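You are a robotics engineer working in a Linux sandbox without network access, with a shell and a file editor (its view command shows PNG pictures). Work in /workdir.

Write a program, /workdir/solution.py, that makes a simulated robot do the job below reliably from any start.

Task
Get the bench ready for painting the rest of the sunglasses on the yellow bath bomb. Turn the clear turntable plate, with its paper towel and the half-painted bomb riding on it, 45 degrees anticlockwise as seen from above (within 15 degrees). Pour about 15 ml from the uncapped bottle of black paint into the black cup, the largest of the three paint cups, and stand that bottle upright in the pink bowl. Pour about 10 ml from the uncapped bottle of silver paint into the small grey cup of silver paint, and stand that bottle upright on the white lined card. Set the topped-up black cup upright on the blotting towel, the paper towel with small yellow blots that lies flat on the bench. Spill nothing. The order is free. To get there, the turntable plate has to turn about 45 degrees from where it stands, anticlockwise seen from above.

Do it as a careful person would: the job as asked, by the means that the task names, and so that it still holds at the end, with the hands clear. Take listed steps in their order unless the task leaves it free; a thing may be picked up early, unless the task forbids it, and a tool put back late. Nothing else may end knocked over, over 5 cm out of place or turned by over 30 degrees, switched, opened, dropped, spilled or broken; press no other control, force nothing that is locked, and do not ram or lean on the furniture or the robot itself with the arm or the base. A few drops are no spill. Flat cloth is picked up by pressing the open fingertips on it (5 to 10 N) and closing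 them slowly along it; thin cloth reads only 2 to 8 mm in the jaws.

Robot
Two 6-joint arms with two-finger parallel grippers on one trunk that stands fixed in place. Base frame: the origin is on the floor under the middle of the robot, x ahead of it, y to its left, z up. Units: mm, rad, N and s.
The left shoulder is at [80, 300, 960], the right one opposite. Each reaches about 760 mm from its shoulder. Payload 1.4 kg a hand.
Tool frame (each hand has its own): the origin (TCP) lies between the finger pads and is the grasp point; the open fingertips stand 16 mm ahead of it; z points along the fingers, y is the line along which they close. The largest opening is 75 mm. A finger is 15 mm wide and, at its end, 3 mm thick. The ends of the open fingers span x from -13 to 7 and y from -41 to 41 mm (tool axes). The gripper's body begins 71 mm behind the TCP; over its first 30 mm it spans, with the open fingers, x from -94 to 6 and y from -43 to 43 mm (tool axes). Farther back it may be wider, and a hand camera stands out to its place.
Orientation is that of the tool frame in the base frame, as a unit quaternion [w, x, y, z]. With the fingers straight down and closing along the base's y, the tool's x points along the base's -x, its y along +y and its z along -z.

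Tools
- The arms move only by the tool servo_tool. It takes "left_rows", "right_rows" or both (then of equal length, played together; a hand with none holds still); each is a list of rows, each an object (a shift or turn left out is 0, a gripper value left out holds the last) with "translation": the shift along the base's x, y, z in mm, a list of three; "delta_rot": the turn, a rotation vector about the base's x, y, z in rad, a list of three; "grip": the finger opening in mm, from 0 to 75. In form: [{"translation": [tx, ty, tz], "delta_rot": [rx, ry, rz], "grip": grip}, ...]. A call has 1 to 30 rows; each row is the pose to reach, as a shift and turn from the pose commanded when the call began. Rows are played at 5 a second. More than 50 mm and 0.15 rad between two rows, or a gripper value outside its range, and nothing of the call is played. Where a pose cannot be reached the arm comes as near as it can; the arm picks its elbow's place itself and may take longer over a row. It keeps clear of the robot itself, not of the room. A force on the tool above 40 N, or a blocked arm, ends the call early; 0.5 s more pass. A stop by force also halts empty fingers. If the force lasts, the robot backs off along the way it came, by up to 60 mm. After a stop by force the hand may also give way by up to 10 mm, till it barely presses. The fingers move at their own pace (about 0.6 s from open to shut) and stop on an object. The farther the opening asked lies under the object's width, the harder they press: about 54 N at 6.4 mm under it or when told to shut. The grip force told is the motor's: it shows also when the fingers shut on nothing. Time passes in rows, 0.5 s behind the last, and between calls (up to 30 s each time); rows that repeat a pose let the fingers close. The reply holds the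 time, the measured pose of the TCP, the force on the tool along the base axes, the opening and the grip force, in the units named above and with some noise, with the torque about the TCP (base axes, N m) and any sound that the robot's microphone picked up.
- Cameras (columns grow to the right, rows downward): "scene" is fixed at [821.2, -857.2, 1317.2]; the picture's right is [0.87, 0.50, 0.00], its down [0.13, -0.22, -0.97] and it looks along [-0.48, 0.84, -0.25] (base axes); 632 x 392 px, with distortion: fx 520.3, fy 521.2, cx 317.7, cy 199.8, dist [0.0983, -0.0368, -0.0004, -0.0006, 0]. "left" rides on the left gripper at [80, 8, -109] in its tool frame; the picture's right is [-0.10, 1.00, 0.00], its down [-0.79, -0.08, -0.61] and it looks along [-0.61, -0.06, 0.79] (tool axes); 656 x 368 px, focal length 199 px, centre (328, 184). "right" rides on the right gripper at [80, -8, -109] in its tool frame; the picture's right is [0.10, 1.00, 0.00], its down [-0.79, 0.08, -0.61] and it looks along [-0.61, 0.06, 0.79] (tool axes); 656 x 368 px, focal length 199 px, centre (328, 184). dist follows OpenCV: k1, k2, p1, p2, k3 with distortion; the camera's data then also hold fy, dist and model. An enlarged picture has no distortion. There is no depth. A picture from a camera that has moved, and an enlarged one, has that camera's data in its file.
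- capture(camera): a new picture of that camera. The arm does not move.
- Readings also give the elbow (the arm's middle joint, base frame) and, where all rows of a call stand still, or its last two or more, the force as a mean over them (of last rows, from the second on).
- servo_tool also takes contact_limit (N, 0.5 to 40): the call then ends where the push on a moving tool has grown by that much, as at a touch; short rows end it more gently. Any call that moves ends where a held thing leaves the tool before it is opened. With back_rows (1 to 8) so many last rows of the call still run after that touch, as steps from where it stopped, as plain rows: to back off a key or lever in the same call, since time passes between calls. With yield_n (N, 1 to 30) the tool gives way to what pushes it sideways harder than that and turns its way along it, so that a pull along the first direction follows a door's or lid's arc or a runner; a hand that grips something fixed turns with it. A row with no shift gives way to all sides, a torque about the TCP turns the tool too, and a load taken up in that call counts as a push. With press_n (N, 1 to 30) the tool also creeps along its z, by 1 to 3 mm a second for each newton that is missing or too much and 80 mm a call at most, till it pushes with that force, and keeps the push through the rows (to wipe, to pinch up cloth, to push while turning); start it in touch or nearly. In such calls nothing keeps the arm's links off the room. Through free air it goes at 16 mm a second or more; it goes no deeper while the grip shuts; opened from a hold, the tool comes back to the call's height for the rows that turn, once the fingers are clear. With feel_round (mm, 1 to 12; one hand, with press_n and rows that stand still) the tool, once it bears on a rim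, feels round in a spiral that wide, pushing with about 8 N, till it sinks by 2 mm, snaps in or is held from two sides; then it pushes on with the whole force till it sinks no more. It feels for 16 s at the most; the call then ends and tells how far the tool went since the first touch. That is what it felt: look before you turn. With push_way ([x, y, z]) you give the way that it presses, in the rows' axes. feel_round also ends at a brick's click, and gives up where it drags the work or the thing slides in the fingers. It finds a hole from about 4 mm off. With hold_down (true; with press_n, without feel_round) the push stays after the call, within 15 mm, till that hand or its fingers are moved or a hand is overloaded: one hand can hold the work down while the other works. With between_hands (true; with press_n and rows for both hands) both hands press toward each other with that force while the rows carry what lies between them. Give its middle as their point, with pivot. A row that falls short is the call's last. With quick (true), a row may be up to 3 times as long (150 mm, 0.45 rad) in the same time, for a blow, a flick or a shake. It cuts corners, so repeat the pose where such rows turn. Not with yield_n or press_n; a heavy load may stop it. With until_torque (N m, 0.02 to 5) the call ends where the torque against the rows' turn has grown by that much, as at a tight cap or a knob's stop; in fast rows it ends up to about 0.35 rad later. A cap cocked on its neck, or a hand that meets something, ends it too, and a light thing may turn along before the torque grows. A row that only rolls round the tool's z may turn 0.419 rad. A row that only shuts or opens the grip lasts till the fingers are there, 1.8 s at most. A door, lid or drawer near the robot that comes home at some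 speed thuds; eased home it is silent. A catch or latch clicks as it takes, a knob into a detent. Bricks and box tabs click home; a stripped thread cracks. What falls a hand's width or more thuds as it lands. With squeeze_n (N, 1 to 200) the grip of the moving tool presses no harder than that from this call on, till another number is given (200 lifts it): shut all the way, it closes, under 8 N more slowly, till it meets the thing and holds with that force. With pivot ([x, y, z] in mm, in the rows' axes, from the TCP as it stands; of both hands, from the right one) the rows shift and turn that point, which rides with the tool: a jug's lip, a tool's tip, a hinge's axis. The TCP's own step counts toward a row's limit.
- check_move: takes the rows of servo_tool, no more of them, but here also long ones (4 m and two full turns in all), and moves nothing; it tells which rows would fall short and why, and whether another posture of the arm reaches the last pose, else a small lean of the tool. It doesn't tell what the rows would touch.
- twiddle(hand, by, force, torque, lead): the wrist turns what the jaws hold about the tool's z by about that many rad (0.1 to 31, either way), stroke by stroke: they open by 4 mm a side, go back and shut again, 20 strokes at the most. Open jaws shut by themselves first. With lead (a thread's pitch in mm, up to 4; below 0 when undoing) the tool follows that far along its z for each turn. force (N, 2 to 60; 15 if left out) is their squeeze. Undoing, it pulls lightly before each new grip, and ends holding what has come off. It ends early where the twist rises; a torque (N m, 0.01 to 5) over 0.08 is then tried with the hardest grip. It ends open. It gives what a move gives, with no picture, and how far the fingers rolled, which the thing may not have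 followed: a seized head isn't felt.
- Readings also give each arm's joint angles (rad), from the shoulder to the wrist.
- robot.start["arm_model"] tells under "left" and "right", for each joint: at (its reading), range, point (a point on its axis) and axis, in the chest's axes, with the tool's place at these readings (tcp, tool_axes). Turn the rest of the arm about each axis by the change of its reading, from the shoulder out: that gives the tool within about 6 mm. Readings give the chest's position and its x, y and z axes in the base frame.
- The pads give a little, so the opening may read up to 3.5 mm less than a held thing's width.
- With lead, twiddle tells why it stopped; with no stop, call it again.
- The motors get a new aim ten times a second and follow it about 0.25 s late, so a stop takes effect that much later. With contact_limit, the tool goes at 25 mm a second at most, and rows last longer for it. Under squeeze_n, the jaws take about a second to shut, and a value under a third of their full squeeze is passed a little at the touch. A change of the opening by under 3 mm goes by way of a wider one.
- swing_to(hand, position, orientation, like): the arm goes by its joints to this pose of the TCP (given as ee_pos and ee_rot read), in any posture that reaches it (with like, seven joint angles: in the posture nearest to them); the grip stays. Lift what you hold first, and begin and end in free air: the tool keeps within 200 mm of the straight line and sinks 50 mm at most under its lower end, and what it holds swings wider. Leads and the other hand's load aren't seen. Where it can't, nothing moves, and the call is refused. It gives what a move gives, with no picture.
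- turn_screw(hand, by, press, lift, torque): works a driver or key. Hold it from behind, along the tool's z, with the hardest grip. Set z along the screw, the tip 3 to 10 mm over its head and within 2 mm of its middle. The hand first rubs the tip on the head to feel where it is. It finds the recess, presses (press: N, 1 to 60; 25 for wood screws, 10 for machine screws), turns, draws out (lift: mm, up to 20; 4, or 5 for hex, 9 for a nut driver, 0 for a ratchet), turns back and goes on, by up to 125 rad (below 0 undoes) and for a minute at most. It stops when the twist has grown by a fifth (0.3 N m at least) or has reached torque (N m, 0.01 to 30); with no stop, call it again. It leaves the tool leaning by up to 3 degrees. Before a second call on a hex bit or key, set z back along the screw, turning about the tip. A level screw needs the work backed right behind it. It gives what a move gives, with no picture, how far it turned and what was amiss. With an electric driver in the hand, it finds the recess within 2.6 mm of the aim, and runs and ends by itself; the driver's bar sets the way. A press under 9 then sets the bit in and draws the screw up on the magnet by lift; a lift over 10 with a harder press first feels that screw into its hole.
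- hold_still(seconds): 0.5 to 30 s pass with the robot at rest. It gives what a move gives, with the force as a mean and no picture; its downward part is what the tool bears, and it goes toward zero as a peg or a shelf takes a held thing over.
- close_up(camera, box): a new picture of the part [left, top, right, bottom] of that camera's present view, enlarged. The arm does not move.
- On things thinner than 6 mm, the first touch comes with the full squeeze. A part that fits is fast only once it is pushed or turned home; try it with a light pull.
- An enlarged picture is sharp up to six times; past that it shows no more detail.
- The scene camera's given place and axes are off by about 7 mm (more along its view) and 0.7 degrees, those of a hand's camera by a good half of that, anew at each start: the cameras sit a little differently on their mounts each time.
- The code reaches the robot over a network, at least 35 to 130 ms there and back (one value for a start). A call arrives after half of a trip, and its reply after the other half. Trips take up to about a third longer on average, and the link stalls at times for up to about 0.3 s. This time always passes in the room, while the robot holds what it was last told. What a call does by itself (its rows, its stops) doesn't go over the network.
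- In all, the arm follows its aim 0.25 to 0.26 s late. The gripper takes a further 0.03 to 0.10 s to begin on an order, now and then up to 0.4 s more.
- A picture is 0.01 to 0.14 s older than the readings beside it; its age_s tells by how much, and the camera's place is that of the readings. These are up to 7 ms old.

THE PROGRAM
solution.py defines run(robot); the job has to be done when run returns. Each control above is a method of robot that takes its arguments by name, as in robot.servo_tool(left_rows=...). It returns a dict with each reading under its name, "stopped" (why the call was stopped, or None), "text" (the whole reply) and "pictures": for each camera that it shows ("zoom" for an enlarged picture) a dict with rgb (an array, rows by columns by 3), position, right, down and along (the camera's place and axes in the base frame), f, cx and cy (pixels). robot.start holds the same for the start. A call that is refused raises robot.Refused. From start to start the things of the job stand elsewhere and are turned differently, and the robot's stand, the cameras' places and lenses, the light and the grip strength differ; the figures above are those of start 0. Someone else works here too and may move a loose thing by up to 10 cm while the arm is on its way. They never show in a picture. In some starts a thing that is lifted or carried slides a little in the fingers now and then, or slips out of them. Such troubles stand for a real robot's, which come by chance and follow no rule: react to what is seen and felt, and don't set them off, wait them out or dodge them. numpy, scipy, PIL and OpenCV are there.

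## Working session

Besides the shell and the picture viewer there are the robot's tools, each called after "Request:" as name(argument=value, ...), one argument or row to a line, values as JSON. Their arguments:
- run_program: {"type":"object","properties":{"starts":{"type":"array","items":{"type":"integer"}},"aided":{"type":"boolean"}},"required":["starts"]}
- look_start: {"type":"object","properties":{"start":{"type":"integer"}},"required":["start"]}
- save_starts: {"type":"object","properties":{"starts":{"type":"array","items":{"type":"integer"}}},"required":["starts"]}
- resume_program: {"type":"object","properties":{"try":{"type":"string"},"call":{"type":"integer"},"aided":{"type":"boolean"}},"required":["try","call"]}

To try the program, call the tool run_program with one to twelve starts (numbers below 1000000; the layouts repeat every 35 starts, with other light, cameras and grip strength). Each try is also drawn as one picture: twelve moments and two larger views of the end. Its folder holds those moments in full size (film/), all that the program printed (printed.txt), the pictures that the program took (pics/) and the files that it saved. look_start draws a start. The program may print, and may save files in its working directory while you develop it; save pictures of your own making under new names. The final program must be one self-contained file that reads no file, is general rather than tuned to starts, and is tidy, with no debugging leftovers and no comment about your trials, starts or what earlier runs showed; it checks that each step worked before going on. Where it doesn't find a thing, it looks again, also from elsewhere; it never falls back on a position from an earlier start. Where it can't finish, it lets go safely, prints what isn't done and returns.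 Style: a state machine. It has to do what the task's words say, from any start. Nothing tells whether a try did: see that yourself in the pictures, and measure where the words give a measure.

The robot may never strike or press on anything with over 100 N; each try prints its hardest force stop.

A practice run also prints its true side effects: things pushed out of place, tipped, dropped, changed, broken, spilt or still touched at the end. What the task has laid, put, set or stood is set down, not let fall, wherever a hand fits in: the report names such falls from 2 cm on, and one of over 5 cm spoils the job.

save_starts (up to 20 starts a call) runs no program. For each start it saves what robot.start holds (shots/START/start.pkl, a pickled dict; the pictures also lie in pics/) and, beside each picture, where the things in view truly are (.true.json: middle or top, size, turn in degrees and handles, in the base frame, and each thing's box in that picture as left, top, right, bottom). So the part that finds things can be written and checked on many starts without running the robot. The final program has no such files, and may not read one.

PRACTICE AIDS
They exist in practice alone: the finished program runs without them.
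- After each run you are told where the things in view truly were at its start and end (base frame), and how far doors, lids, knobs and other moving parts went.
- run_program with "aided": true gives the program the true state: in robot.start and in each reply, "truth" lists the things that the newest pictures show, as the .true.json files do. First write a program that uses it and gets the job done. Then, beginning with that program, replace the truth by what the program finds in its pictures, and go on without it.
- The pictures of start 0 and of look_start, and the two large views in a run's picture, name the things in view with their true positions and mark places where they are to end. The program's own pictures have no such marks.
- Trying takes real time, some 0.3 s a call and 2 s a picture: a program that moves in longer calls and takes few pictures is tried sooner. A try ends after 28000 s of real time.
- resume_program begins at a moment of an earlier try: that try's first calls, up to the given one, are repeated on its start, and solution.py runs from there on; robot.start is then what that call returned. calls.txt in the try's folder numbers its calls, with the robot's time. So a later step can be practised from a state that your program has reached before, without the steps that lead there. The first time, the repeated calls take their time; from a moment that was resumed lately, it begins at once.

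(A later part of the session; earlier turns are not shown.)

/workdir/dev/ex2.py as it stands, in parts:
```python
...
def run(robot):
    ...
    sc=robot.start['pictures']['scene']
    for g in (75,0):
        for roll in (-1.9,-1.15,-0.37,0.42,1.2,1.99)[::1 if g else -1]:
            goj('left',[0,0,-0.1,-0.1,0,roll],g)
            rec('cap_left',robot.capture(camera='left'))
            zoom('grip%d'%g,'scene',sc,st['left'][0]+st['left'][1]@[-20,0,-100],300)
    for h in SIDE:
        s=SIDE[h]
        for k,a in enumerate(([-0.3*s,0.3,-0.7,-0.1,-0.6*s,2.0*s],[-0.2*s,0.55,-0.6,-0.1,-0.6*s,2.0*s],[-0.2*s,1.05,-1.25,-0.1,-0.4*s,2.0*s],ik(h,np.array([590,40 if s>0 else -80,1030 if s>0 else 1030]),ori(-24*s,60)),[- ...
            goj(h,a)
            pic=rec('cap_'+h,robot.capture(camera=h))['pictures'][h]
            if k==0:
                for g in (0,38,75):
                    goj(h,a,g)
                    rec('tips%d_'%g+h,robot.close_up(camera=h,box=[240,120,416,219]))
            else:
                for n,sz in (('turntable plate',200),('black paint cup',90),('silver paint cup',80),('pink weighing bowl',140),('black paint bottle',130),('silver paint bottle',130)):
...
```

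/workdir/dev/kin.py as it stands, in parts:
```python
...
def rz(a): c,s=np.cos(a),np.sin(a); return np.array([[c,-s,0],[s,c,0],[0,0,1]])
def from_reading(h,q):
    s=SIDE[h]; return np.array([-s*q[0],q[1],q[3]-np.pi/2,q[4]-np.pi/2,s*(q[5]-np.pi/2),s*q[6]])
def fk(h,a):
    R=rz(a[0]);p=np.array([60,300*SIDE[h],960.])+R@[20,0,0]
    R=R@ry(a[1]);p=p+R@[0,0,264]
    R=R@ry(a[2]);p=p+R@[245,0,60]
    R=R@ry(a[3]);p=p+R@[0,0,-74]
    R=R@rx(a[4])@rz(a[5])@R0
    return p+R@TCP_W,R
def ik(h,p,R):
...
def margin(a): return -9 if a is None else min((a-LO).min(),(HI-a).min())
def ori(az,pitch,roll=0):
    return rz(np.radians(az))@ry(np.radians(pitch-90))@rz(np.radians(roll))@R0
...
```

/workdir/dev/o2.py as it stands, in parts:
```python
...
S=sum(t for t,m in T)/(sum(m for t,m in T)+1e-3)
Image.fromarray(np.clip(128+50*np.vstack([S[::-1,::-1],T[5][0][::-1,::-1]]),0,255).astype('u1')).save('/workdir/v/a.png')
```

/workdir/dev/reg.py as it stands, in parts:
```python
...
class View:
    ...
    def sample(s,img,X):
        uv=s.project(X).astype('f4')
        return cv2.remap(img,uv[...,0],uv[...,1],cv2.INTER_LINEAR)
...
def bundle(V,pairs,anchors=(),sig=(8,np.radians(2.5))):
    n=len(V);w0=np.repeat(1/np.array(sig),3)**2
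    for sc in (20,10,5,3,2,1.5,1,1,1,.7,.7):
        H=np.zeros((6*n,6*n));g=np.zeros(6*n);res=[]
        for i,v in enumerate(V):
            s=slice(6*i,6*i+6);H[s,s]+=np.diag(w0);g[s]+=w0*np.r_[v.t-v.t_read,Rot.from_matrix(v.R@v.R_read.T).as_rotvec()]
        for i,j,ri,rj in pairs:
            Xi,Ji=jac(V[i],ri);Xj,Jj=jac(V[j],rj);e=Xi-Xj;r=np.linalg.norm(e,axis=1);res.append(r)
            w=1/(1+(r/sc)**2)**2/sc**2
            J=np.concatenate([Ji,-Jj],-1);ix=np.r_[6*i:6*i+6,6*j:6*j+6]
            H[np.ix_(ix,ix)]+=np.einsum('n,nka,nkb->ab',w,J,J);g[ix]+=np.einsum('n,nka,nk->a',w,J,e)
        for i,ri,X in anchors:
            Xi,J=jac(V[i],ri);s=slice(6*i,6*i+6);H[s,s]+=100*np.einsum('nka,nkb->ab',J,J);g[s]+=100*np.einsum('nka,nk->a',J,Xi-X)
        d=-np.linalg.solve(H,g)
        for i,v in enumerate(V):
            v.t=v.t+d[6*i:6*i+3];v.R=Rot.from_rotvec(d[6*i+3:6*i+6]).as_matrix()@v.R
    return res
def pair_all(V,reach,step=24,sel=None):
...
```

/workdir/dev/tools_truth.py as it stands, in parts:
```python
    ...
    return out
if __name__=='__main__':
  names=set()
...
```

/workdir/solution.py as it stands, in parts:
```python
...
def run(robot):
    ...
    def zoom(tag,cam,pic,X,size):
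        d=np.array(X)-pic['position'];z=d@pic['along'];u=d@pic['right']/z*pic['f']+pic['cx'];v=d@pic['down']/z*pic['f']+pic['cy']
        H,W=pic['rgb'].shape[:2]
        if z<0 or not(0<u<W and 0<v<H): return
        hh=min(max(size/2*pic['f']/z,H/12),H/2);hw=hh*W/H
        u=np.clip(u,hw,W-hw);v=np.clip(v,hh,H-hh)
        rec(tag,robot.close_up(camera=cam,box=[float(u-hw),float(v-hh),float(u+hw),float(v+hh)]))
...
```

```bash
cd /workdir/dev; python3 - <<'E'
from kin import *
for roll in (0,90,115):
  print('roll',roll,'   r=',list(range(300,861,40)))
  for z in (920,950,980,1010,1060,1110):
    o=[]
    for r in range(300,861,40):
        ok=[th for th in range(0,120,1) if margin(ik('left',np.array([60+r,300,z]),ori(0,th,roll)))>0.02 and ik('left',np.array([60+r,300,z]),ori(0,th,roll))[2]>-1.1]
        o.append('%3d-%-3d'%(min(ok),max(ok)) if ok else '   -   ')
    print(z,' '.join(o))
E
sed -i 's/ori(-24\*s,60)/ori(-24*s,45)/' ex2.py; cd ..; cat dev/kin.py dev/ex2.py > solution.py
```

```text
roll 0    r= [300, 340, 380, 420, 460, 500, 540, 580, 620, 660, 700, 740, 780, 820, 860]
920  16-110   6-104   3-99    1-93    0-86    0-77    0-68    0-59    0-50    0-41    0-31    0-18     -       -       -   
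950  10-104   2-99    0-94    0-89    0-82    0-74    0-65    0-56    0-48    0-39    0-29    0-16     -       -       -   
980   4-98    0-94    0-89    0-84    0-78    0-70    0-62    0-53    0-45    0-36    0-26    0-14     -       -       -   
1010   0-91    0-88    0-84    0-80    0-74    0-66    0-58    0-50    0-42    0-33    0-23    0-11     -       -       -   
1060   0-80    0-78    0-75    0-71    0-66    0-58    0-51    0-43    0-36    0-27    0-17    0-5      -       -       -   
1110   0-70    0-68    0-66    0-62    0-57    0-50    0-43    0-36    0-29    0-21    0-11     -       -       -       -   
roll 90    r= [300, 340, 380, 420, 460, 500, 540, 580, 620, 660, 700, 740, 780, 820, 860]
920  25-112  12-107   9-103   7-98    4-93    1-86    0-78    0-69    0-60    0-51    0-40    0-27     -       -       -   
950  19-106   8-102   5-98    3-94    0-89    0-83    0-75    0-66    0-58    0-48    0-38    0-25     -       -       -   
980  13-100   3-97    0-93    0-90    0-85    0-79    0-72    0-63    0-55    0-46    0-35    0-22     -       -       -   
1010   7-93    0-91    0-88    0-85    0-81    0-76    0-68    0-60    0-51    0-42    0-32    0-19     -       -       -   
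1060   0-83    0-82    0-80    0-77    0-73    0-68    0-61    0-53    0-45    0-37    0-27    0-13     -       -       -   
1110   0-72    0-72    0-71    0-69    0-65    0-60    0-53    0-46    0-38    0-30    0-20    0-5      -       -       -   
roll 115    r= [300, 340, 380, 420, 460, 500, 540, 580, 620, 660, 700, 740, 780, 820, 860]
920  29-112  17-108  12-104  10-100   6-95    3-89    0-82    0-74    0-65    0-55    0-45    0-32     -       -       -   
950  24-106  13-103   8-100   6-96    3-91    0-86    0-79    0-71    0-62    0-53    0-43    0-30     -       -       -   
980  18-100   8-98    3-95    1-91    0-87    0-82    0-76    0-68    0-59    0-50    0-40    0-27     -       -       -   
1010  11-94    1-92    0-90    0-87    0-83    0-79    0-72    0-64    0-56    0-47    0-37    0-24     -       -       -   
1060   0-83    0-83    0-81    0-79    0-76    0-72    0-65    0-58    0-50    0-41    0-31    0-18     -       -       -   
1110   0-73    0-74    0-73    0-71    0-68    0-64    0-58    0-51    0-43    0-35    0-25    0-10     -       -       -   
```

Request:
run_program(
  starts=[0],
  aided=true,
)

```text
start 0: the program ran to its end; ended at 126 s after 104 calls; force stops 0; side effects: none; picture: runs/004_start0/film.png
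truly, at the start (base frame, mm): turntable plate middle [772.0, -29.0, 916.0], turned to 0.0 degrees (shut 0.0, open 360.0); black paint bottle middle [505.0, 194.0, 951.0], turned 179.0 degrees; black paint cup middle [445.0, 93.0, 918.0], turned 84.0 degrees; pink weighing bowl middle [381.0, 242.0, 926.0], turned -107.0 degrees; silver paint bottle middle [493.0, -187.0, 951.0], turned -129.0 degrees; silver paint cup middle [490.0, -26.0, 914.0], turned -169.0 degrees; batch card middle [371.0, -124.0, 901.0], turned 177.0 degrees; blotting paper towel middle [719.0, 149.0, 900.0], its own corners [[605.0, 225.0, 900.0], [605.0, 75.0, 900.0], [833.0, 74.0, 900.0], [833.0, 224.0, 900.0]], 100% lying open; lid middle [500.0, 360.0, 907.0], turned -90.0 degrees; lid middle [500.0, -320.0, 907.0], turned -90.0 degrees; stirring stick middle [670.0, 265.0, 901.0], turned -12.0 degrees; blue mould plunger middle [640.0, -445.0, 932.0], turned -90.0 degrees; unpainted bath bomb middle [670.0, 485.0, 935.0], turned -145.0 degrees; mint green paintbrush middle [637.0, 55.0, 904.0], turned -12.0 degrees
truly, at the end (base frame, mm): turntable plate middle [772.0, -29.0, 916.0], turned to 0.0 degrees (shut 0.0, open 360.0); black paint bottle middle [505.0, 196.0, 951.0], turned 171.0 degrees; black paint cup middle [445.0, 93.0, 918.0], turned 84.0 degrees; pink weighing bowl middle [381.0, 242.0, 926.0], turned -107.0 degrees; silver paint bottle middle [493.0, -187.0, 951.0], turned -129.0 degrees; silver paint cup middle [490.0, -26.0, 914.0], turned -169.0 degrees; batch card middle [371.0, -124.0, 901.0], turned 177.0 degrees; blotting paper towel middle [719.0, 149.0, 900.0], its own corners [[605.0, 225.0, 900.0], [605.0, 75.0, 900.0], [833.0, 74.0, 900.0], [833.0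, 224.0, 900.0]], 100% lying open; lid middle [500.0, 360.0, 907.0], turned -90.0 degrees; lid middle [500.0, -320.0, 907.0], turned -90.0 degrees; blue mould plunger middle [640.0, -445.0, 932.0], turned -90.0 degrees; unpainted bath bomb middle [670.0, 485.0, 935.0], turned -145.0 degrees; finished bath bomb middle [665.0, 595.0, 935.0], turned -148.0 degrees; blue mould sleeve middle [700.0, -340.0, 937.0], turned -90.0 degrees; stirring stick middle [670.0, 265.0, 901.0], turned -12.0 degrees; teaspoon middle [655.0, -585.0, 907.0], turned -6.0 degrees
truly, parts that move: turntable plate turns from 0 (shut) to 360 (open) degrees: 0 at the start, 0 to 0 on the way, 0 at the end
```

```bash
cd /workdir/dev; cat > g1.py <<'E'
import pickle,time
from reg import *
from kin import *
from PIL import Image
np.set_printoptions(precision=2,suppress=True,linewidth=170)
L=pickle.load(open('/workdir/runs/004_start0/log.pkl','rb'))
V=[];Z=[]
S=View(L[-1][1]['pictures']['scene']);S.h='s'
for k,(t,r) in enumerate(L):
    if t[:4]=='cap_':
        h=t[4:];v=View(r['pictures'][h]);v.h=h;m=r['read'];v.q=from_reading(h,m[h+'_joint angles']);V.append(v)
    elif 'zoom' in r['pictures']:
        z=View(r['pictures']['zoom']);z.tag=t;z.cap=V[-1];z.par=S if t[:4]=='grip' else V[-1];z.read=r['read'];Z.append(z)
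V.append(S)
for reach in (28,5):
    T,pairs=pair_all(V,reach,step=44);res=bundle(V,pairs)
o=np.array([550,0,900.])
def f(x):
    out=[];Rg=rz(x[26]/300);s=1+x[27]/300
    for v in V:
        t=o+s*Rg@(v.t-o)+[x[24],x[25],0];Rv=Rg@v.R
        if v.h=='s': out.append(np.r_[(t-v.t_read)/5,2*np.degrees(Rot.from_matrix(Rv@v.R_read.T).as_rotvec())]);continue
        y=x[:12] if v.h=='left' else x[12:24]
        p0,R0_=fk(v.h,v.q);ct=R0_.T@(v.t_read-p0)+y[6:9];cR=Rot.from_rotvec(np.radians(y[9:12])).as_matrix()@R0_.T@v.R_read
        p,R=fk(v.h,v.q+np.radians(y[:6]));v.ct,v.cR=ct,cR
        out.append(np.r_[p+R@ct-t,3*np.degrees(Rot.from_matrix(R@cR@Rv.T).as_rotvec())])
    return np.r_[np.ravel(out),x[:24]/np.tile([2]*6+[6]*3+[.5]*3,2)]
r=least_squares(f,np.zeros(28));x=r.x;f(x);print(x[:12],x[12:24],x[24:],sep='\n');print(r.fun[:-24].reshape(-1,6).std(0))
for v in V:
    Rg=rz(x[26]/300);v.t=o+(1+x[27]/300)*Rg@(v.t-o)+[x[24],x[25],0];v.R=Rg@v.R;v.log=None
    if v.h!='s': v.Rt=v.R@v.cR.T;v.p=v.t-v.Rt@v.ct
for i,z in enumerate(Z): z.t,z.R=z.par.t,z.par.R;z.log=None;print(i,z.tag,z.par.h,int(z.f),end='; ')
pickle.dump((V,Z),open('G.pkl','wb'))
E
python3 g1.py
cat > g2.py <<'E'
import pickle
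from reg import *
from kin import *
from PIL import Image
V,Z=pickle.load(open('G.pkl','rb'))
def grid(z,o,e1,e2,r1,r2,k=2.5,step=20):
    a=np.arange(*r1,1/k);b=np.arange(*r2,1/k)
    im=z.sample(z.rgb,o+a[None,:,None]*e1+b[:,None,None]*e2);im=(255*(im/255)**.6).astype('u1')
    ov=im.copy()
    for x in range(r1[0]//step*step,r1[1],step): cv2.line(ov,(int((x-r1[0])*k),0),(int((x-r1[0])*k),9999),(0,255,0),1)
    for y in range(r2[0]//step*step,r2[1],step): cv2.line(ov,(0,int((y-r2[0])*k)),(9999,int((y-r2[0])*k)),(0,255,0),1)
    im=cv2.addWeighted(im,.75,ov,.25,0)
    for x in range(r1[0]//step*step,r1[1],step): cv2.putText(im,str(x),(int((x-r1[0])*k),10),0,.35,(255,0,0))
    for y in range(r2[0]//step*step,r2[1],step): cv2.putText(im,str(y),(0,int((y-r2[0])*k)),0,.35,(255,0,0))
    return im
if __name__=='__main__':
  ims=[]
  for i,ax in ((3,0),(1,1),(6,1)):
    z=Z[i];R=z.cap.Rt;ims.append(grid(z,z.cap.p+(R@[-22,0,0] if ax else 0),R[:,ax],R[:,2],(-180,120) if ax==0 else (-120,120),(-260,40),2.3))
  Image.fromarray(np.hstack(ims)).save('/workdir/v/a.png')
E
python3 g2.py
```

```text
[ 0.76  0.45 -0.41  1.07 -1.55 -3.07  1.7  -0.56  3.73  0.01 -0.13  0.2 ]
[-0.07 -0.3   0.81 -0.6   0.57 -0.69 -9.54 -3.09  5.59 -0.25 -0.49  0.1 ]
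[ 1.36  0.5  -2.15  1.57]
[0.51 0.64 0.33 0.65 0.44 0.38]
0 grip75 s 1637; 1 grip75 s 1650; 2 grip75 s 1643; 3 grip75 s 1622; 4 grip75 s 1600; 5 grip75 s 1587; 6 grip0 s 1587; 7 grip0 s 1600; 8 grip0 s 1622; 9 grip0 s 1643; 10 grip0 s 1650; 11 grip0 s 1637; 12 tips0_left left 739; 13 tips38_left left 739; 14 tips75_left left 739; 15 black paint cup left 1192; 16 silver paint cup left 1193; 17 pink weighing bowl left 782; 18 black paint bottle left 758; 19 turntable plate left 429; 20 black paint cup left 850; 21 silver paint cup left 902; 22 pink weighing bowl left 575; 23 black paint bottle left 575; 24 turntable plate left 628; 25 silver paint bottle left 460; 26 black paint cup left 1191; 27 pink weighing bowl left 554; 28 black paint bottle left 848; 29 tips0_right right 739; 30 tips38_right right 739; 31 tips75_right right 739; 32 black paint cup right 1182; 33 silver paint cup right 1193; 34 silver paint bottle right 751; 35 turntable plate right 442; 36 silver paint cup right 929; 37 silver paint bottle right 557; 38 turntable plate right 613; 39 black paint bottle right 553; 40 silver paint cup right 1191; 41 silver paint bottle right 838; 
```

View /workdir/v/a.png

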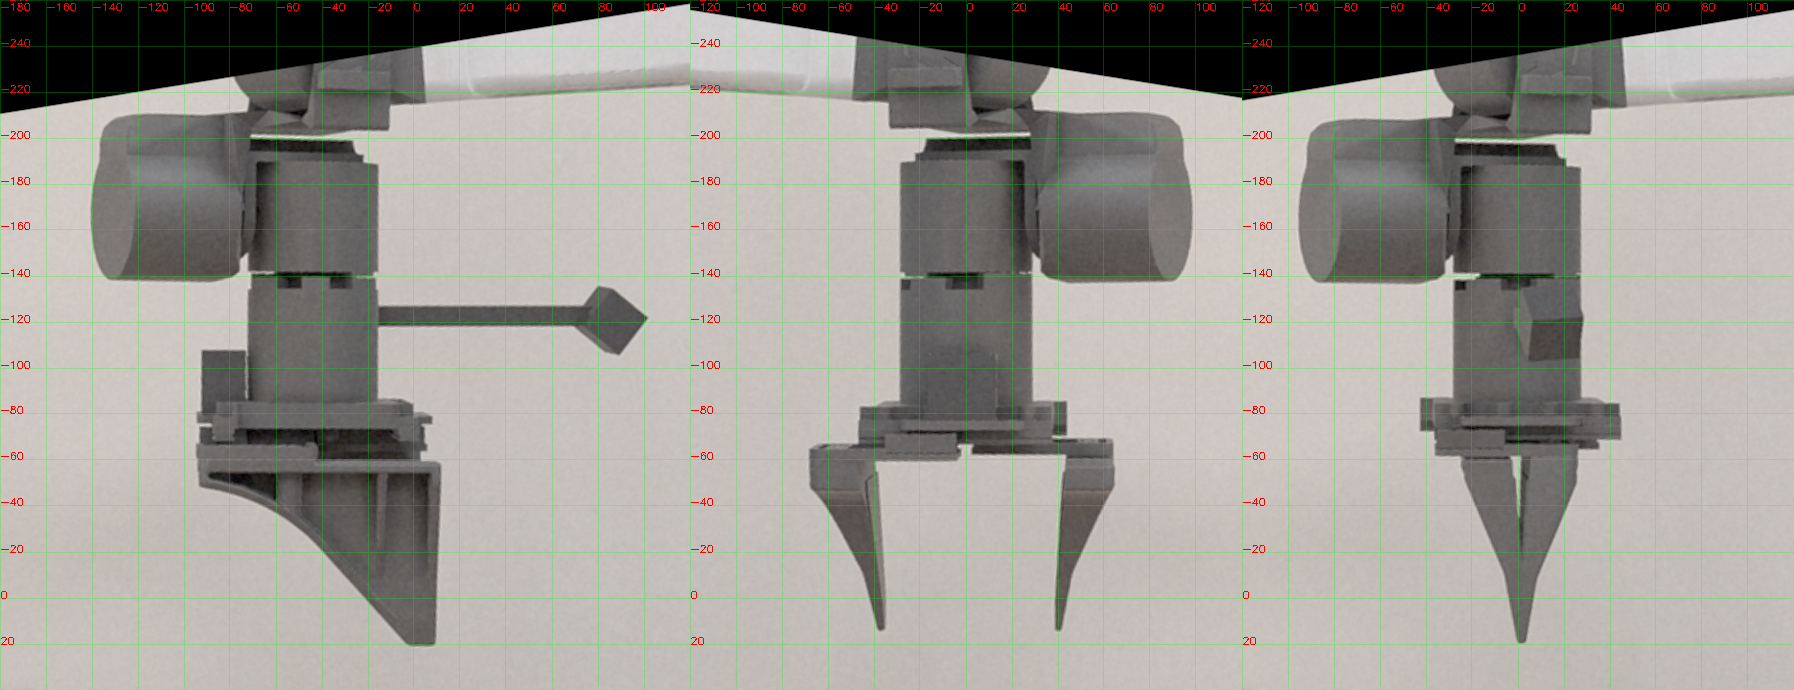

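```bash
cd /workdir/dev; cat > g3.py <<'E'
from g2 import *
L=pickle.load(open('/workdir/runs/003_start0/log.pkl','rb'))
zs=[View(r['pictures']['zoom']) for t,r in L if t=='sz']
S=V[-1]
ims=[]
for i,c,r1,r2,k in ((2,(493,-187),(-30,30),(-115,10),6),(0,(505,194),(-30,30),(-115,10),6),(1,(445,93),(-40,40),(-115,10),6),(2,(490,-26),(-40,40),(-115,10),6)):
    z=zs[i];z.t,z.R=S.t,S.R;o=np.array([*c,900.]);d=o-S.t;e=np.cross(d,[0,0,1]);e/=np.linalg.norm(e);print(np.degrees(np.arcsin(d[2]/np.linalg.norm(d))))
    ims.append(grid(z,o,e,np.array([0,0,-1.]),r1,r2,k,10))
Image.fromarray(np.hstack(ims)).save('/workdir/v/a.png')
Image.fromarray(np.vstack([np.hstack([Z[i].rgb for i in r]) for r in ((15,16,17),(24,38,28),(14,31,41))])).save('/workdir/v/b.png')
E
python3 g3.py
```

```text
-29.05765358276883
-20.740947155169913
-22.121427738196964
-24.892685734784973
```

View /workdir/v/a.png

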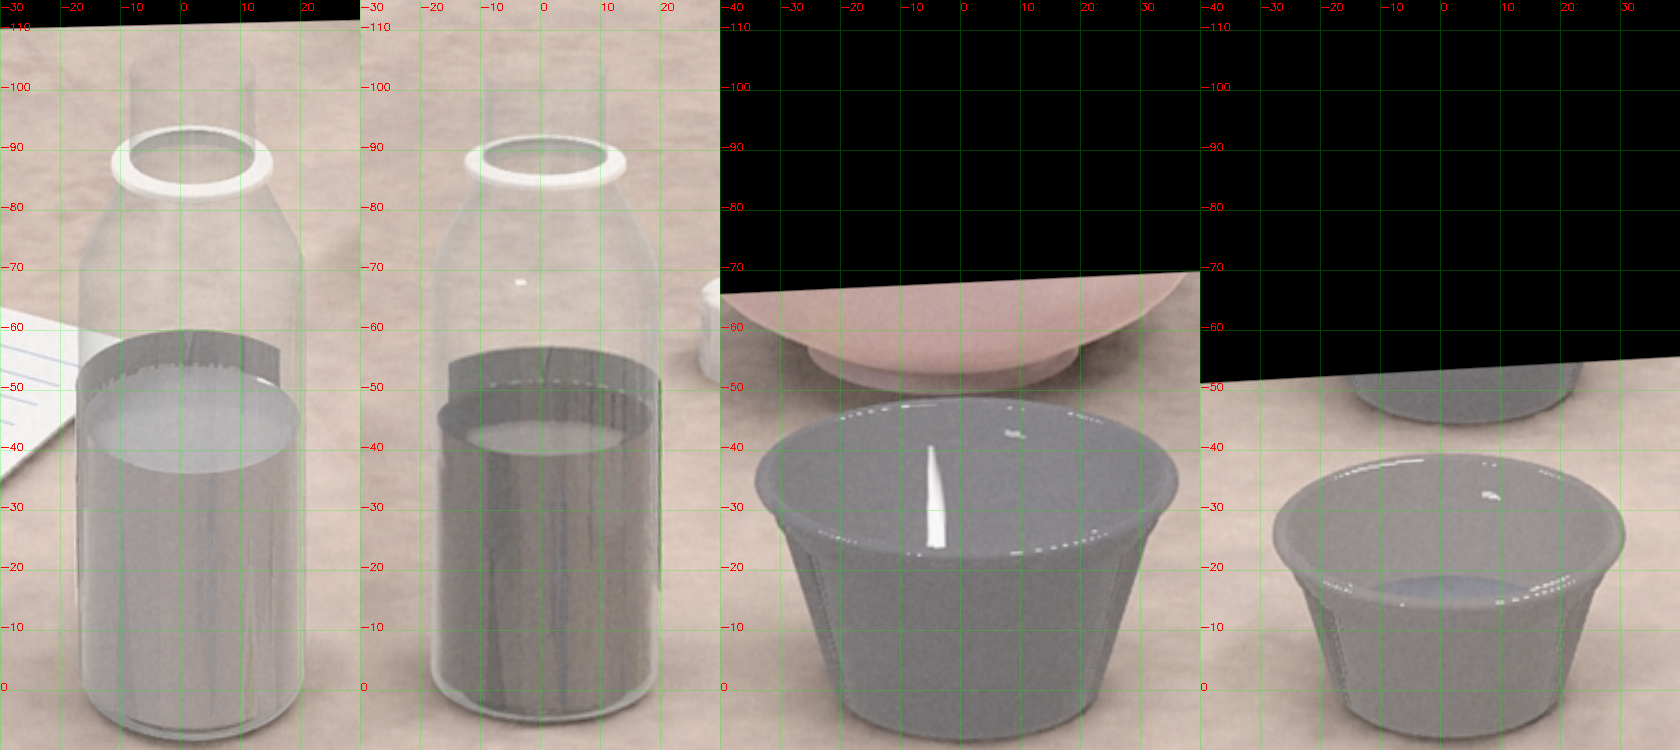

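View /workdir/v/b.png

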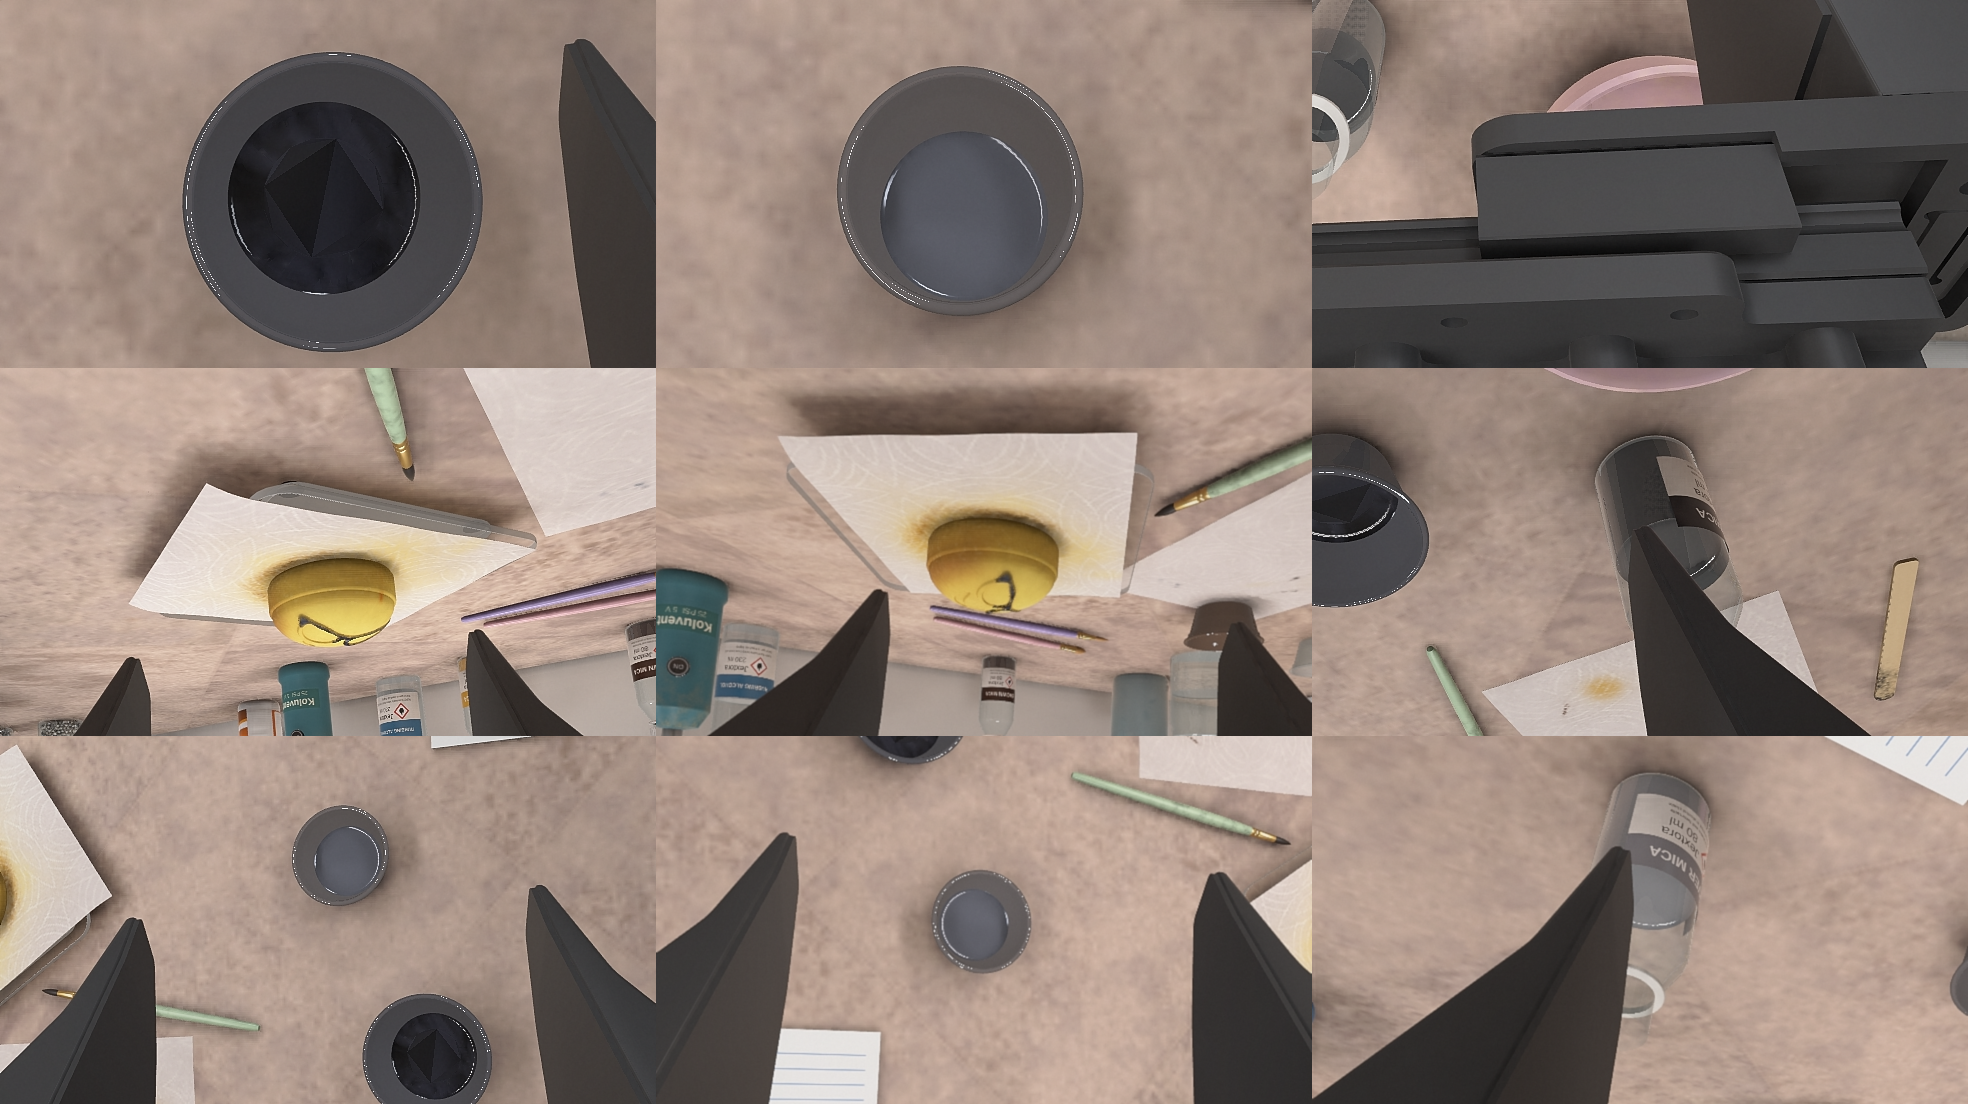

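```bash
cd /workdir
mkdir -p src; cat > src/p1_geometry.py <<'E'
"""Gets the bench ready for painting: two pours, two bottles and a cup put away, one plate turned.

The mottled bench top is mapped first. Every later picture is placed on that map, which tells
where its camera, and so the hand, truly is. A state machine then works through the job.
"""
import itertools
from dataclasses import dataclass

import cv2
import numpy as np
from scipy import ndimage
from scipy.optimize import least_squares
from scipy.spatial.transform import Rotation

BENCH = 900.0
OPEN = 75.0
HANDS = {"left": 1.0, "right": -1.0}
DEG = np.pi / 180
UP = np.array([0.0, 0.0, 1.0])


class Trouble(Exception):
    """A step could not be carried out."""


class Moved(Trouble):
    """Something no longer stands where the plan took it to be."""


# ---------------------------------------------------------------- poses

def turn(axis, angle):
    """Poses (4 x 4) that turn about the x, y or z axis."""
    angle = np.asarray(angle, float)
    i, j = {"x": (1, 2), "y": (2, 0), "z": (0, 1)}[axis]
    out = np.tile(np.eye(4), angle.shape + (1, 1))
    out[..., i, i] = out[..., j, j] = np.cos(angle)
    out[..., j, i] = np.sin(angle)
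    out[..., i, j] = -np.sin(angle)
    return out


def shift(x, y, z):
    """Poses (4 x 4) that shift."""
    way = np.stack(np.broadcast_arrays(x, y, z), -1)
    out = np.tile(np.eye(4), way.shape[:-1] + (1, 1))
    out[..., :3, 3] = way
    return out


def carry(pose, points):
    """Points of a pose's own frame, in the outer frame."""
    return np.asarray(points) @ np.swapaxes(pose[..., :3, :3], -1, -2) + pose[..., None, :3, 3]


def nudge(pose, step):
    """The pose after a shift and a turn about its own origin, both in the outer axes."""
    out = pose.copy()
    out[:3, :3] = Rotation.from_rotvec(step[3:]).as_matrix() @ pose[:3, :3]
    out[:3, 3] += step[:3]
    return out


def step_between(a, b):
    """The nudge that takes pose a to pose b."""
    spin = Rotation.from_matrix(b[..., :3, :3] @ np.swapaxes(a[..., :3, :3], -1, -2))
    return np.concatenate([b[..., :3, 3] - a[..., :3, 3], spin.as_rotvec()], -1)


def straight(*poses, spacing=6.0):
    """Closely spaced poses along straight lines through the given ones."""
    out = [poses[0]]
    for a, b in zip(poses, poses[1:]):
        step = step_between(a, b)
        count = int(max(norm(step[:3]), 150 * norm(step[3:])) / spacing) + 1
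        out += [nudge(a, step * (k + 1) / count) for k in range(count)]
    return np.array(out)


def norm(vectors):
    return np.linalg.norm(vectors, axis=-1)


def lean(pose):
    """The angle between a pose's z axis and the vertical."""
    return np.arccos(np.clip(pose[..., 2, 2], -1, 1))


def wrapped(angle, period=2 * np.pi):
    return (angle + period / 2) % period - period / 2


def circle(radius, z=0.0, count=32):
    angle = np.arange(count) * 2 * np.pi / count
    return np.stack([radius * np.cos(angle), radius * np.sin(angle), np.full(count, z)], -1)


def combinations(*axes):
    """One flat array for each axis, together running through all their combinations."""
    return [a.ravel() for a in np.meshgrid(*axes, indexing="ij")]


# ---------------------------------------------------------------- the arm's build

UPPER_ARM, FOREARM, WRIST_LINK = 264.0, (245.0, 60.0), 74.0
FINGERS_DOWN = np.diag([-1.0, 1.0, -1.0, 1.0])
WRIST_TO_TCP = np.array([44.0, 0.0, 166.3])
JOINT_LOW = np.array([-1.6, -1.0, -1.12, -3.1, -1.536, -2.059])
JOINT_HIGH = np.array([1.6, 2.059, 1.48, -0.035, 1.536, 2.059])


def joints_of(hand, reply):
    """Six joint angles, zero with the forearm level and the fingers down, alike for both arms."""
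    q, side = reply[hand + "_joint angles"], HANDS[hand]
    return np.array([-side * q[0], q[1], q[3] - np.pi / 2, q[4] - np.pi / 2,
                     side * (q[5] - np.pi / 2), side * q[6]])


def links(hand, q):
    """The poses of upper arm, forearm, wrist and tool."""
    q = np.moveaxis(np.asarray(q, float), -1, 0)
    upper = shift(60, 300 * HANDS[hand], 960) @ turn("z", q[0]) @ shift(20, 0, 0) @ turn("y", q[1])
    fore = upper @ shift(0, 0, UPPER_ARM) @ turn("y", q[2])
    wrist = fore @ shift(FOREARM[0], 0, FOREARM[1]) @ turn("y", q[3]) @ shift(0, 0, -WRIST_LINK)
    tool = wrist @ turn("x", q[4]) @ turn("z", q[5]) @ (FINGERS_DOWN @ shift(*WRIST_TO_TCP))
    return upper, fore, wrist, tool


def tool_pose(hand, q):
    return links(hand, q)[3]


def solve_joints(hand, pose):
    """Joint angles for tool poses. Out of reach, the elbow comes out beyond its limit."""
    wrist = pose[..., :3, 3] - pose[..., :3, :3] @ WRIST_TO_TCP - [60, 300 * HANDS[hand], 960]
    heading = np.arctan2(wrist[..., 1], wrist[..., 0])
    m = turn("z", -heading) @ pose @ FINGERS_DOWN
    pitch = np.arctan2(m[..., 0, 2], m[..., 2, 2])
    out = norm(wrist[..., :2]) - 20 + WRIST_LINK * np.sin(pitch)
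    up = wrist[..., 2] + WRIST_LINK * np.cos(pitch)
    span = np.hypot(out, up)
    cosine = (UPPER_ARM ** 2 + span ** 2 - np.hypot(*FOREARM) ** 2) / (2 * UPPER_ARM * span)
    shoulder = np.arctan2(out, up) - np.arccos(np.clip(cosine, -1, 1))
    fore = np.arctan2(out - UPPER_ARM * np.sin(shoulder),
                      up - UPPER_ARM * np.cos(shoulder)) - np.arctan2(*FOREARM)
    return np.stack([heading, shoulder, fore - shoulder, pitch - fore,
                     -np.arcsin(np.clip(m[..., 1, 2], -1, 1)),
                     np.arctan2(m[..., 1, 0], m[..., 1, 1])], -1)


def joint_room(q):
    """How far the joints are from their nearest limit."""
    return np.minimum(q - JOINT_LOW, JOINT_HIGH - q).min(-1)


def joint_line(*postures, spacing=0.025):
    """Closely spaced postures along straight lines through the given ones."""
    out = [np.array(postures[:1], float)]
    for a, b in zip(postures, postures[1:]):
        count = int(np.abs(np.subtract(b, a) * [1, 1, 1, 0.6, 0.5, 0.4]).max() / spacing) + 2
        out.append(np.linspace(a, b, count)[1:])
    return np.concatenate(out)


# Bodies are sets of balls, each a row of x, y, z and radius.
FINGER = np.array([(x, thick / 2, z, thick / 2)
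                   for z, back, front, thick in [(14, -4, 5, 4), (7, -11, 5, 5), (0, -19, 5, 6),
                                                 (-9, -27, 4, 8), (-19, -34, 2, 12),
                                                 (-31, -42, 0, 16), (-44, -55, -2, 22),
                                                 (-58, -83, -3, 26)]
                   for x in np.linspace(back, front, int((front - back) / max(9, thick)) + 2)])
PALM = np.array([(x, y, -73, 14) for x in (-83, -57, -31, -5) for y in (-32, -11, 11, 32)], float)
BARREL = np.array([(-44, 0, z, 31) for z in (-100, -125, -150, -175)] + [(-83, 0, -97, 16)], float)
ARM_LINKS = [np.array([(0, 0, z, 45) for z in range(0, 265, 66)], float),
             np.array([(x, 0, 58, 40) for x in range(0, 246, 49)], float),
             np.array([(45, 0, 0, 34), (70, 0, 0, 36), (60, 0, 25, 32)], float)]


def carry_balls(pose, balls):
    centres = carry(pose, balls[:, :3])
    return np.concatenate([centres, np.broadcast_to(balls[:, 3:], centres.shape[:-1] + (1,))], -1)


def finger_balls(opening):
    return [(FINGER + [0, opening / 2, 0, 0]) * [1, side, 1, 1] for side in (1, -1)]


def arm_parts(hand, q, opening, mount):
    """The arm as a list of convex parts. The last two are the camera's stalk and the camera."""
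    camera = mount[:3, 3] - 13 * mount[:3, 2]
    stalk = np.c_[np.linspace([-10, 0, camera[2]], camera, 6)[:-1], np.full(5, 8.0)]
    *arm, tool = links(hand, q)
    gripper = finger_balls(opening) + [PALM, BARREL, stalk, np.r_[camera, 19.0][None]]
    return ([carry_balls(pose, part) for pose, part in zip(arm, ARM_LINKS)]
            + [carry_balls(tool, part) for part in gripper])


E
cat > src/p2_views.py <<'E'
# ---------------------------------------------------------------- pictures and the bench map

def blur(image, sigma):
    return cv2.GaussianBlur(image, (0, 0), sigma)


def camera_pose(picture):
    pose = shift(*picture["position"])
    axes = np.array([picture["right"], picture["down"], picture["along"]]).T
    pose[:3, :3] = Rotation.from_matrix(axes).as_matrix()
    return pose


class Grid:
    """Level points in rows (along x) and columns (along y)."""

    def __init__(self, low, high, cell):
        self.low, self.cell = np.array(low, float), cell
        x, y = np.meshgrid(*(np.arange(a, b, cell) for a, b in zip(low, high)), indexing="ij")
        self.xy = np.stack([x, y], -1)
        self.shape = x.shape

    @classmethod
    def around(cls, centre, reach, cell):
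        return cls(centre[:2] - reach, centre[:2] + reach, cell)


BENCH_GRID = Grid((290, -850), (980, 750), 1.5)


class View:
    """A picture without distortion, and the pose of the camera that took it."""

    def __init__(self, picture, pose=None):
        self.rgb, self.f = picture["rgb"], picture["f"]
        self.centre = np.array([picture["cx"], picture["cy"]]) - 0.5
        self.lens = np.array([[self.f, 0, self.centre[0]], [0, self.f, self.centre[1]], [0, 0, 1]])
        self.free = np.ones(self.rgb.shape[:2], np.float32)
        if "dist" in picture:
            lens = self.lens.copy()
            lens[1, 1] = picture["fy"]
            self.rgb, self.free = (cv2.undistort(a, lens, np.array(picture["dist"], float), None, self.lens)
                                   for a in (self.rgb, self.free))
        self.size = np.array(self.free.shape[::-1])
        self.pose = camera_pose(picture) if pose is None else pose
        self.expected = self.pose
        red, green, blue = np.moveaxis(np.log(self.rgb.astype(np.float32) + 6), -1, 0)
        self.tones = np.dstack([(red + green + blue) / 3, red - green, green - blue])
        self.bench_tone = np.zeros(3, np.float32)
        self.located = False

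    @property
    def eye(self):
        return self.pose[:3, 3]

    def project(self, points):
        local = (points - self.eye) @ self.pose[:3, :3]
        depth = local[..., 2:]
        return np.where(depth > 5, local[..., :2] / np.maximum(depth, 5) * self.f + self.centre, -1e4)

    def rays(self, pixels):
        """Directions in the camera's own axes."""
        return np.concatenate([(pixels - self.centre) / self.f, np.ones(pixels.shape[:-1] + (1,))], -1)

    def at_pixels(self, image, pixels):
        pixels = pixels.astype(np.float32)
        flat = cv2.remap(image, pixels.reshape(-1, pixels.shape[-2], 2), None, cv2.INTER_LINEAR)
        return flat.reshape(pixels.shape[:-1] + image.shape[2:])

    def at_points(self, image, points):
        return self.at_pixels(image, self.project(points))

    def from_above(self, image, grid, z):
        """The image as it would lie on the level plane at height z."""
        plane = np.array([[0, grid.cell, grid.low[0] - self.eye[0]],
                          [grid.cell, 0, grid.low[1] - self.eye[1]], [0, 0, z - self.eye[2]]])
        warp = self.lens @ self.pose[:3, :3].T @ plane
        out = cv2.warpPerspective(image, warp, grid.shape[::-1], flags=cv2.INTER_LINEAR | cv2.WARP_INVERSE_MAP)
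        rows, columns = np.ogrid[:grid.shape[0], :grid.shape[1]]
        out[warp[2, 0] * columns < 5 - warp[2, 2] - warp[2, 1] * rows] = 0
        return out

    def outline(self, points):
        """The convex outline, in pixels, of those of the points that lie ahead."""
        pixels = self.project(points)
        pixels = pixels[pixels[:, 0] != -1e4].astype(np.float32)
        return cv2.convexHull(pixels)[:, 0] if len(pixels) > 2 else pixels

    def cover(self, mask, points, value=0):
        outline = self.outline(points)
        if len(outline) > 2:
            cv2.fillConvexPoly(mask, np.round(outline).astype(np.int32), value)

    def hide(self, balls):
        """Marks what lies behind a convex set of balls as not seen."""
        ways = np.array([w for w in itertools.product((-1, 0, 1), repeat=3) if any(w)], float)
        skin = balls[:, None, :3] + (balls[:, None, 3:] + 1) * ways / norm(ways)[:, None]
        self.cover(self.free, skin.reshape(-1, 3))

    def texture(self):
        """The bench top's mottle from above, and where it shows. Also learns the bench's colour."""
        tones = self.from_above(self.tones, BENCH_GRID, BENCH)
        seen = self.from_above(self.free, BENCH_GRID, BENCH) > 0.99
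        seen &= norm(BENCH_GRID.xy - self.eye[:2]) < 4.5 * (self.eye[2] - BENCH)
        if seen.sum() < 1000:
            return np.zeros((2,) + BENCH_GRID.shape, np.float32)
        smooth = blur(tones, 1.0)
        sample = smooth[seen][::5]
        self.bench_tone = np.median(sample[sample[:, 0] > np.percentile(sample[:, 0], 75) - 0.4], 0)
        off = smooth - self.bench_tone
        bench = seen & (np.abs(off[..., 0] + 0.05) < 0.5) & (np.abs(off[..., 1:]).max(-1) < 0.075)
        bench = cv2.erode(bench.astype(np.float32), np.ones((7, 7)))
        grey = tones[..., 0] * bench
        fine, coarse = (blur(grey, s) / (blur(bench, s) + 1e-6) for s in (0.9, 3.5))
        mottle = (fine - coarse) * bench
        return mottle / (np.sqrt(blur(mottle ** 2, 8) / (blur(bench, 8) + 1e-6)) + 1e-3), bench

    def rays_to(self, spots):
        """Directions, in the camera's own axes, to spots (x, y) of the bench."""
        return (np.c_[spots, np.full(len(spots), BENCH)] - self.eye) @ self.pose[:3, :3]

    def landing(self, rays):
        """Where rays meet the bench, and how these spots move with a nudge of the camera."""
        ways = rays @ self.pose[:3, :3].T
        ways = ways * (BENCH - self.eye[2]) / ways[:, 2:]
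        slide = np.concatenate([np.tile(np.eye(2), (len(ways), 1, 1)), -ways[:, :2, None] / ways[:, 2:, None]], -1)
        return (self.eye + ways)[:, :2], np.concatenate([slide, np.cross(ways[:, None], slide)], -1)


def match_textures(first, second, reach, count, half=18):
    """Pairs of bench spots that look alike in two textures, at most reach cells apart."""
    (a, a_shown), (b, b_shown) = first, second
    width = 2 * half + 1
    share = cv2.blur(a_shown, (width, width))
    usable = (share > 0.6) & (cv2.blur(b_shown, (width, width)) > 0.5)
    stride = max(10, int(np.sqrt(usable.sum() / count)))
    b = np.pad(b, reach)
    pairs = []
    for i, j in np.argwhere(usable[half:-half:stride, half:-half:stride]) * stride:
        score = cv2.matchTemplate(b[i:i + width + 2 * reach, j:j + width + 2 * reach],
                                  a[i:i + width, j:j + width], cv2.TM_CCORR)
        m, n = np.unravel_index(score.argmax(), score.shape)
        if score[m, n] > 0.28 * width ** 2 * share[i + half, j + half] and 0 < min(m, n) <= max(m, n) < 2 * reach:
            peak = np.array([m + vertex(*score[m - 1:m + 2, n]), n + vertex(*score[m, n - 1:n + 2])])
            spot = BENCH_GRID.xy[i + half, j + half]
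            pairs.append([spot, spot + (peak - reach) * BENCH_GRID.cell])
    return np.array(pairs).reshape(-1, 2, 2)


def vertex(before, at, after):
    """Where the parabola through three evenly spaced values peaks, from the middle one."""
    return (before - after) / (2 * min(before + after - 2 * at, -1e-9))


POSE_PRIOR = np.repeat([1 / 10.0, 1 / (3 * DEG)], 3) ** 2


def adjust_together(views, ties):
    """Moves the cameras till tied rays meet on the bench. Returns each view's count of good ties."""
    size = 6 * len(views)
    heights = np.tile([0, 0, 1.0, 0, 0, 0], len(views))
    for scale in (20, 10, 5, 3, 2, 1.5, 1, 1, 0.7, 0.7):
        weights = np.tile(POSE_PRIOR, len(views))
        matrix = np.diag(weights) + 100 * np.outer(heights, heights)
        slope = weights * np.concatenate([step_between(v.expected, v.pose) for v in views])
        good = np.zeros(len(views))
        for i, j, rays_i, rays_j in ties:
            (a, move_a), (b, move_b) = views[i].landing(rays_i), views[j].landing(rays_j)
            weight = 1 / (scale + norm(a - b) ** 2 / scale) ** 2
            move = np.concatenate([move_a, -move_b], -1)
            index = np.r_[6 * i:6 * i + 6, 6 * j:6 * j + 6]
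            matrix[np.ix_(index, index)] += np.einsum("n,nka,nkb->ab", weight, move, move)
            slope[index] += np.einsum("n,nka,nk->a", weight, move, a - b)
            good[[i, j]] += (norm(a - b) < 1.2).sum()
        for view, step in zip(views, np.linalg.solve(matrix, -slope).reshape(-1, 6)):
            view.pose = nudge(view.pose, step)
    return good


def register(views):
    """Brings a set of views into agreement about the bench top."""
    for reach in (44, 10, 4):
        textures = [view.texture() for view in views]
        ties = []
        for i, j in itertools.combinations(range(len(views)), 2):
            pairs = match_textures(textures[i], textures[j], reach, 45)
            if len(pairs) >= 4:
                ties.append((i, j, views[i].rays_to(pairs[:, 0]), views[j].rays_to(pairs[:, 1])))
        for view, good in zip(views, adjust_together(views, ties)):
            view.located = good >= 30


class BenchMap:
    """The mottle of the bench top, by which later pictures are placed."""

    def __init__(self, views):
        mottle, count = (sum(part) for part in zip(*(view.texture() for view in views)))
        self.texture = mottle / np.maximum(count, 1) ** 0.85, np.minimum(count, 1)

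    def locate(self, view):
        """Corrects the view's pose, if it shows enough of the bench."""
        for reach in (16, 4):
            pairs = match_textures(view.texture(), self.texture, reach, 130)
            if len(pairs) < 15:
                view.pose = view.expected
                return
            rays = view.rays_to(pairs[:, 0])
            for scale in (8, 4, 2, 1, 0.6, 0.6):
                spots, move = view.landing(rays)
                miss = spots - pairs[:, 1]
                weight = 1 / (scale + norm(miss) ** 2 / scale) ** 2
                matrix = np.diag(10 * POSE_PRIOR) + np.einsum("n,nka,nkb->ab", weight, move, move)
                slope = (10 * POSE_PRIOR * step_between(view.expected, view.pose)
                         + np.einsum("n,nka,nk->a", weight, move, miss))
                view.pose = nudge(view.pose, np.linalg.solve(matrix, -slope))
        change = step_between(view.expected, view.pose)
        view.located = ((norm(miss) < 1).sum() >= max(15, 0.4 * len(miss))
                        and norm(change[:3]) < 15 and norm(change[3:]) < 4 * DEG)
        if not view.located:
            view.pose = view.expected


E
cat > dev/tips.py <<'E'
from g2 import *
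for i0 in (12,29):
  P=[]
  for z in Z[i0+1:i0+3]:
    g=blur(z.rgb.astype('f4').mean(-1),1);th=(np.percentile(g,70)+np.percentile(g[-20:],10))/2
    n,lab,st,_=cv2.connectedComponentsWithStats((g<th).astype('u1'))
    ks=1+np.argsort(-st[1:,4])[:2];out=[]
    for k in ks:
        vu=np.argwhere(lab==k);d=z.rays(vu[:,::-1])@z.cap.cR.T;d/=np.hypot(d[:,0],d[:,2])[:,None]
        a=np.arctan2(d[:,2],-d[:,0]);sel=a>a.max()-1/145;out.append((d[sel,1].mean(),a.max()))
    out.sort();P.append((z.read[z.cap.h+'_width'],out[1][0]-out[0][0]));print(z.tag,P[-1],out,z.cap.ct)
  D=(P[1][0]-P[0][0])/(P[1][1]-P[0][1]);print('D',D,'sep',D*P[1][1],'tip',z.cap.ct+D*np.array([-np.cos(out[0][1]),(out[0][0]+out[1][0])/2,np.sin(out[0][1])]))
E
cd dev; python3 tips.py
```

```text
tips38_left (38.0, np.float64(0.2895695849453071)) [(np.float64(-0.19447361516550066), np.float64(1.0086414651988143)), (np.float64(0.09509596977980646), np.float64(1.0069490958776948))] [  82.44149464    6.4801406  -103.85722578]
tips75_left (75.1, np.float64(0.5498117198562302)) [(np.float64(-0.32504253542527095), np.float64(1.008744802982957)), (np.float64(0.22476918443095925), np.float64(1.0065281259266694))] [  82.44149464    6.4801406  -103.85722578]
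D 142.55954368303486 sep 78.38090789428878 tip [ 6.46820031 -0.66732098 16.77146916]
tips38_right (38.0, np.float64(0.307913195923188)) [(np.float64(-0.07412774333368036), np.float64(1.0705924139132537)), (np.float64(0.23378545258950761), np.float64(1.068732273634863))] [  70.64246966  -10.7231753  -103.69365961]
tips75_right (75.1, np.float64(0.6993553661234838)) [(np.float64(-0.21267067501464654), np.float64(1.07076960972547)), (np.float64(0.4866846911088373), np.float64(1.0953933307186987))] [  70.64246966  -10.7231753  -103.69365961]
D 94.77772918798303 sep 66.28331349661427 tip [ 25.20138362   2.2620378  -20.51959124]
```

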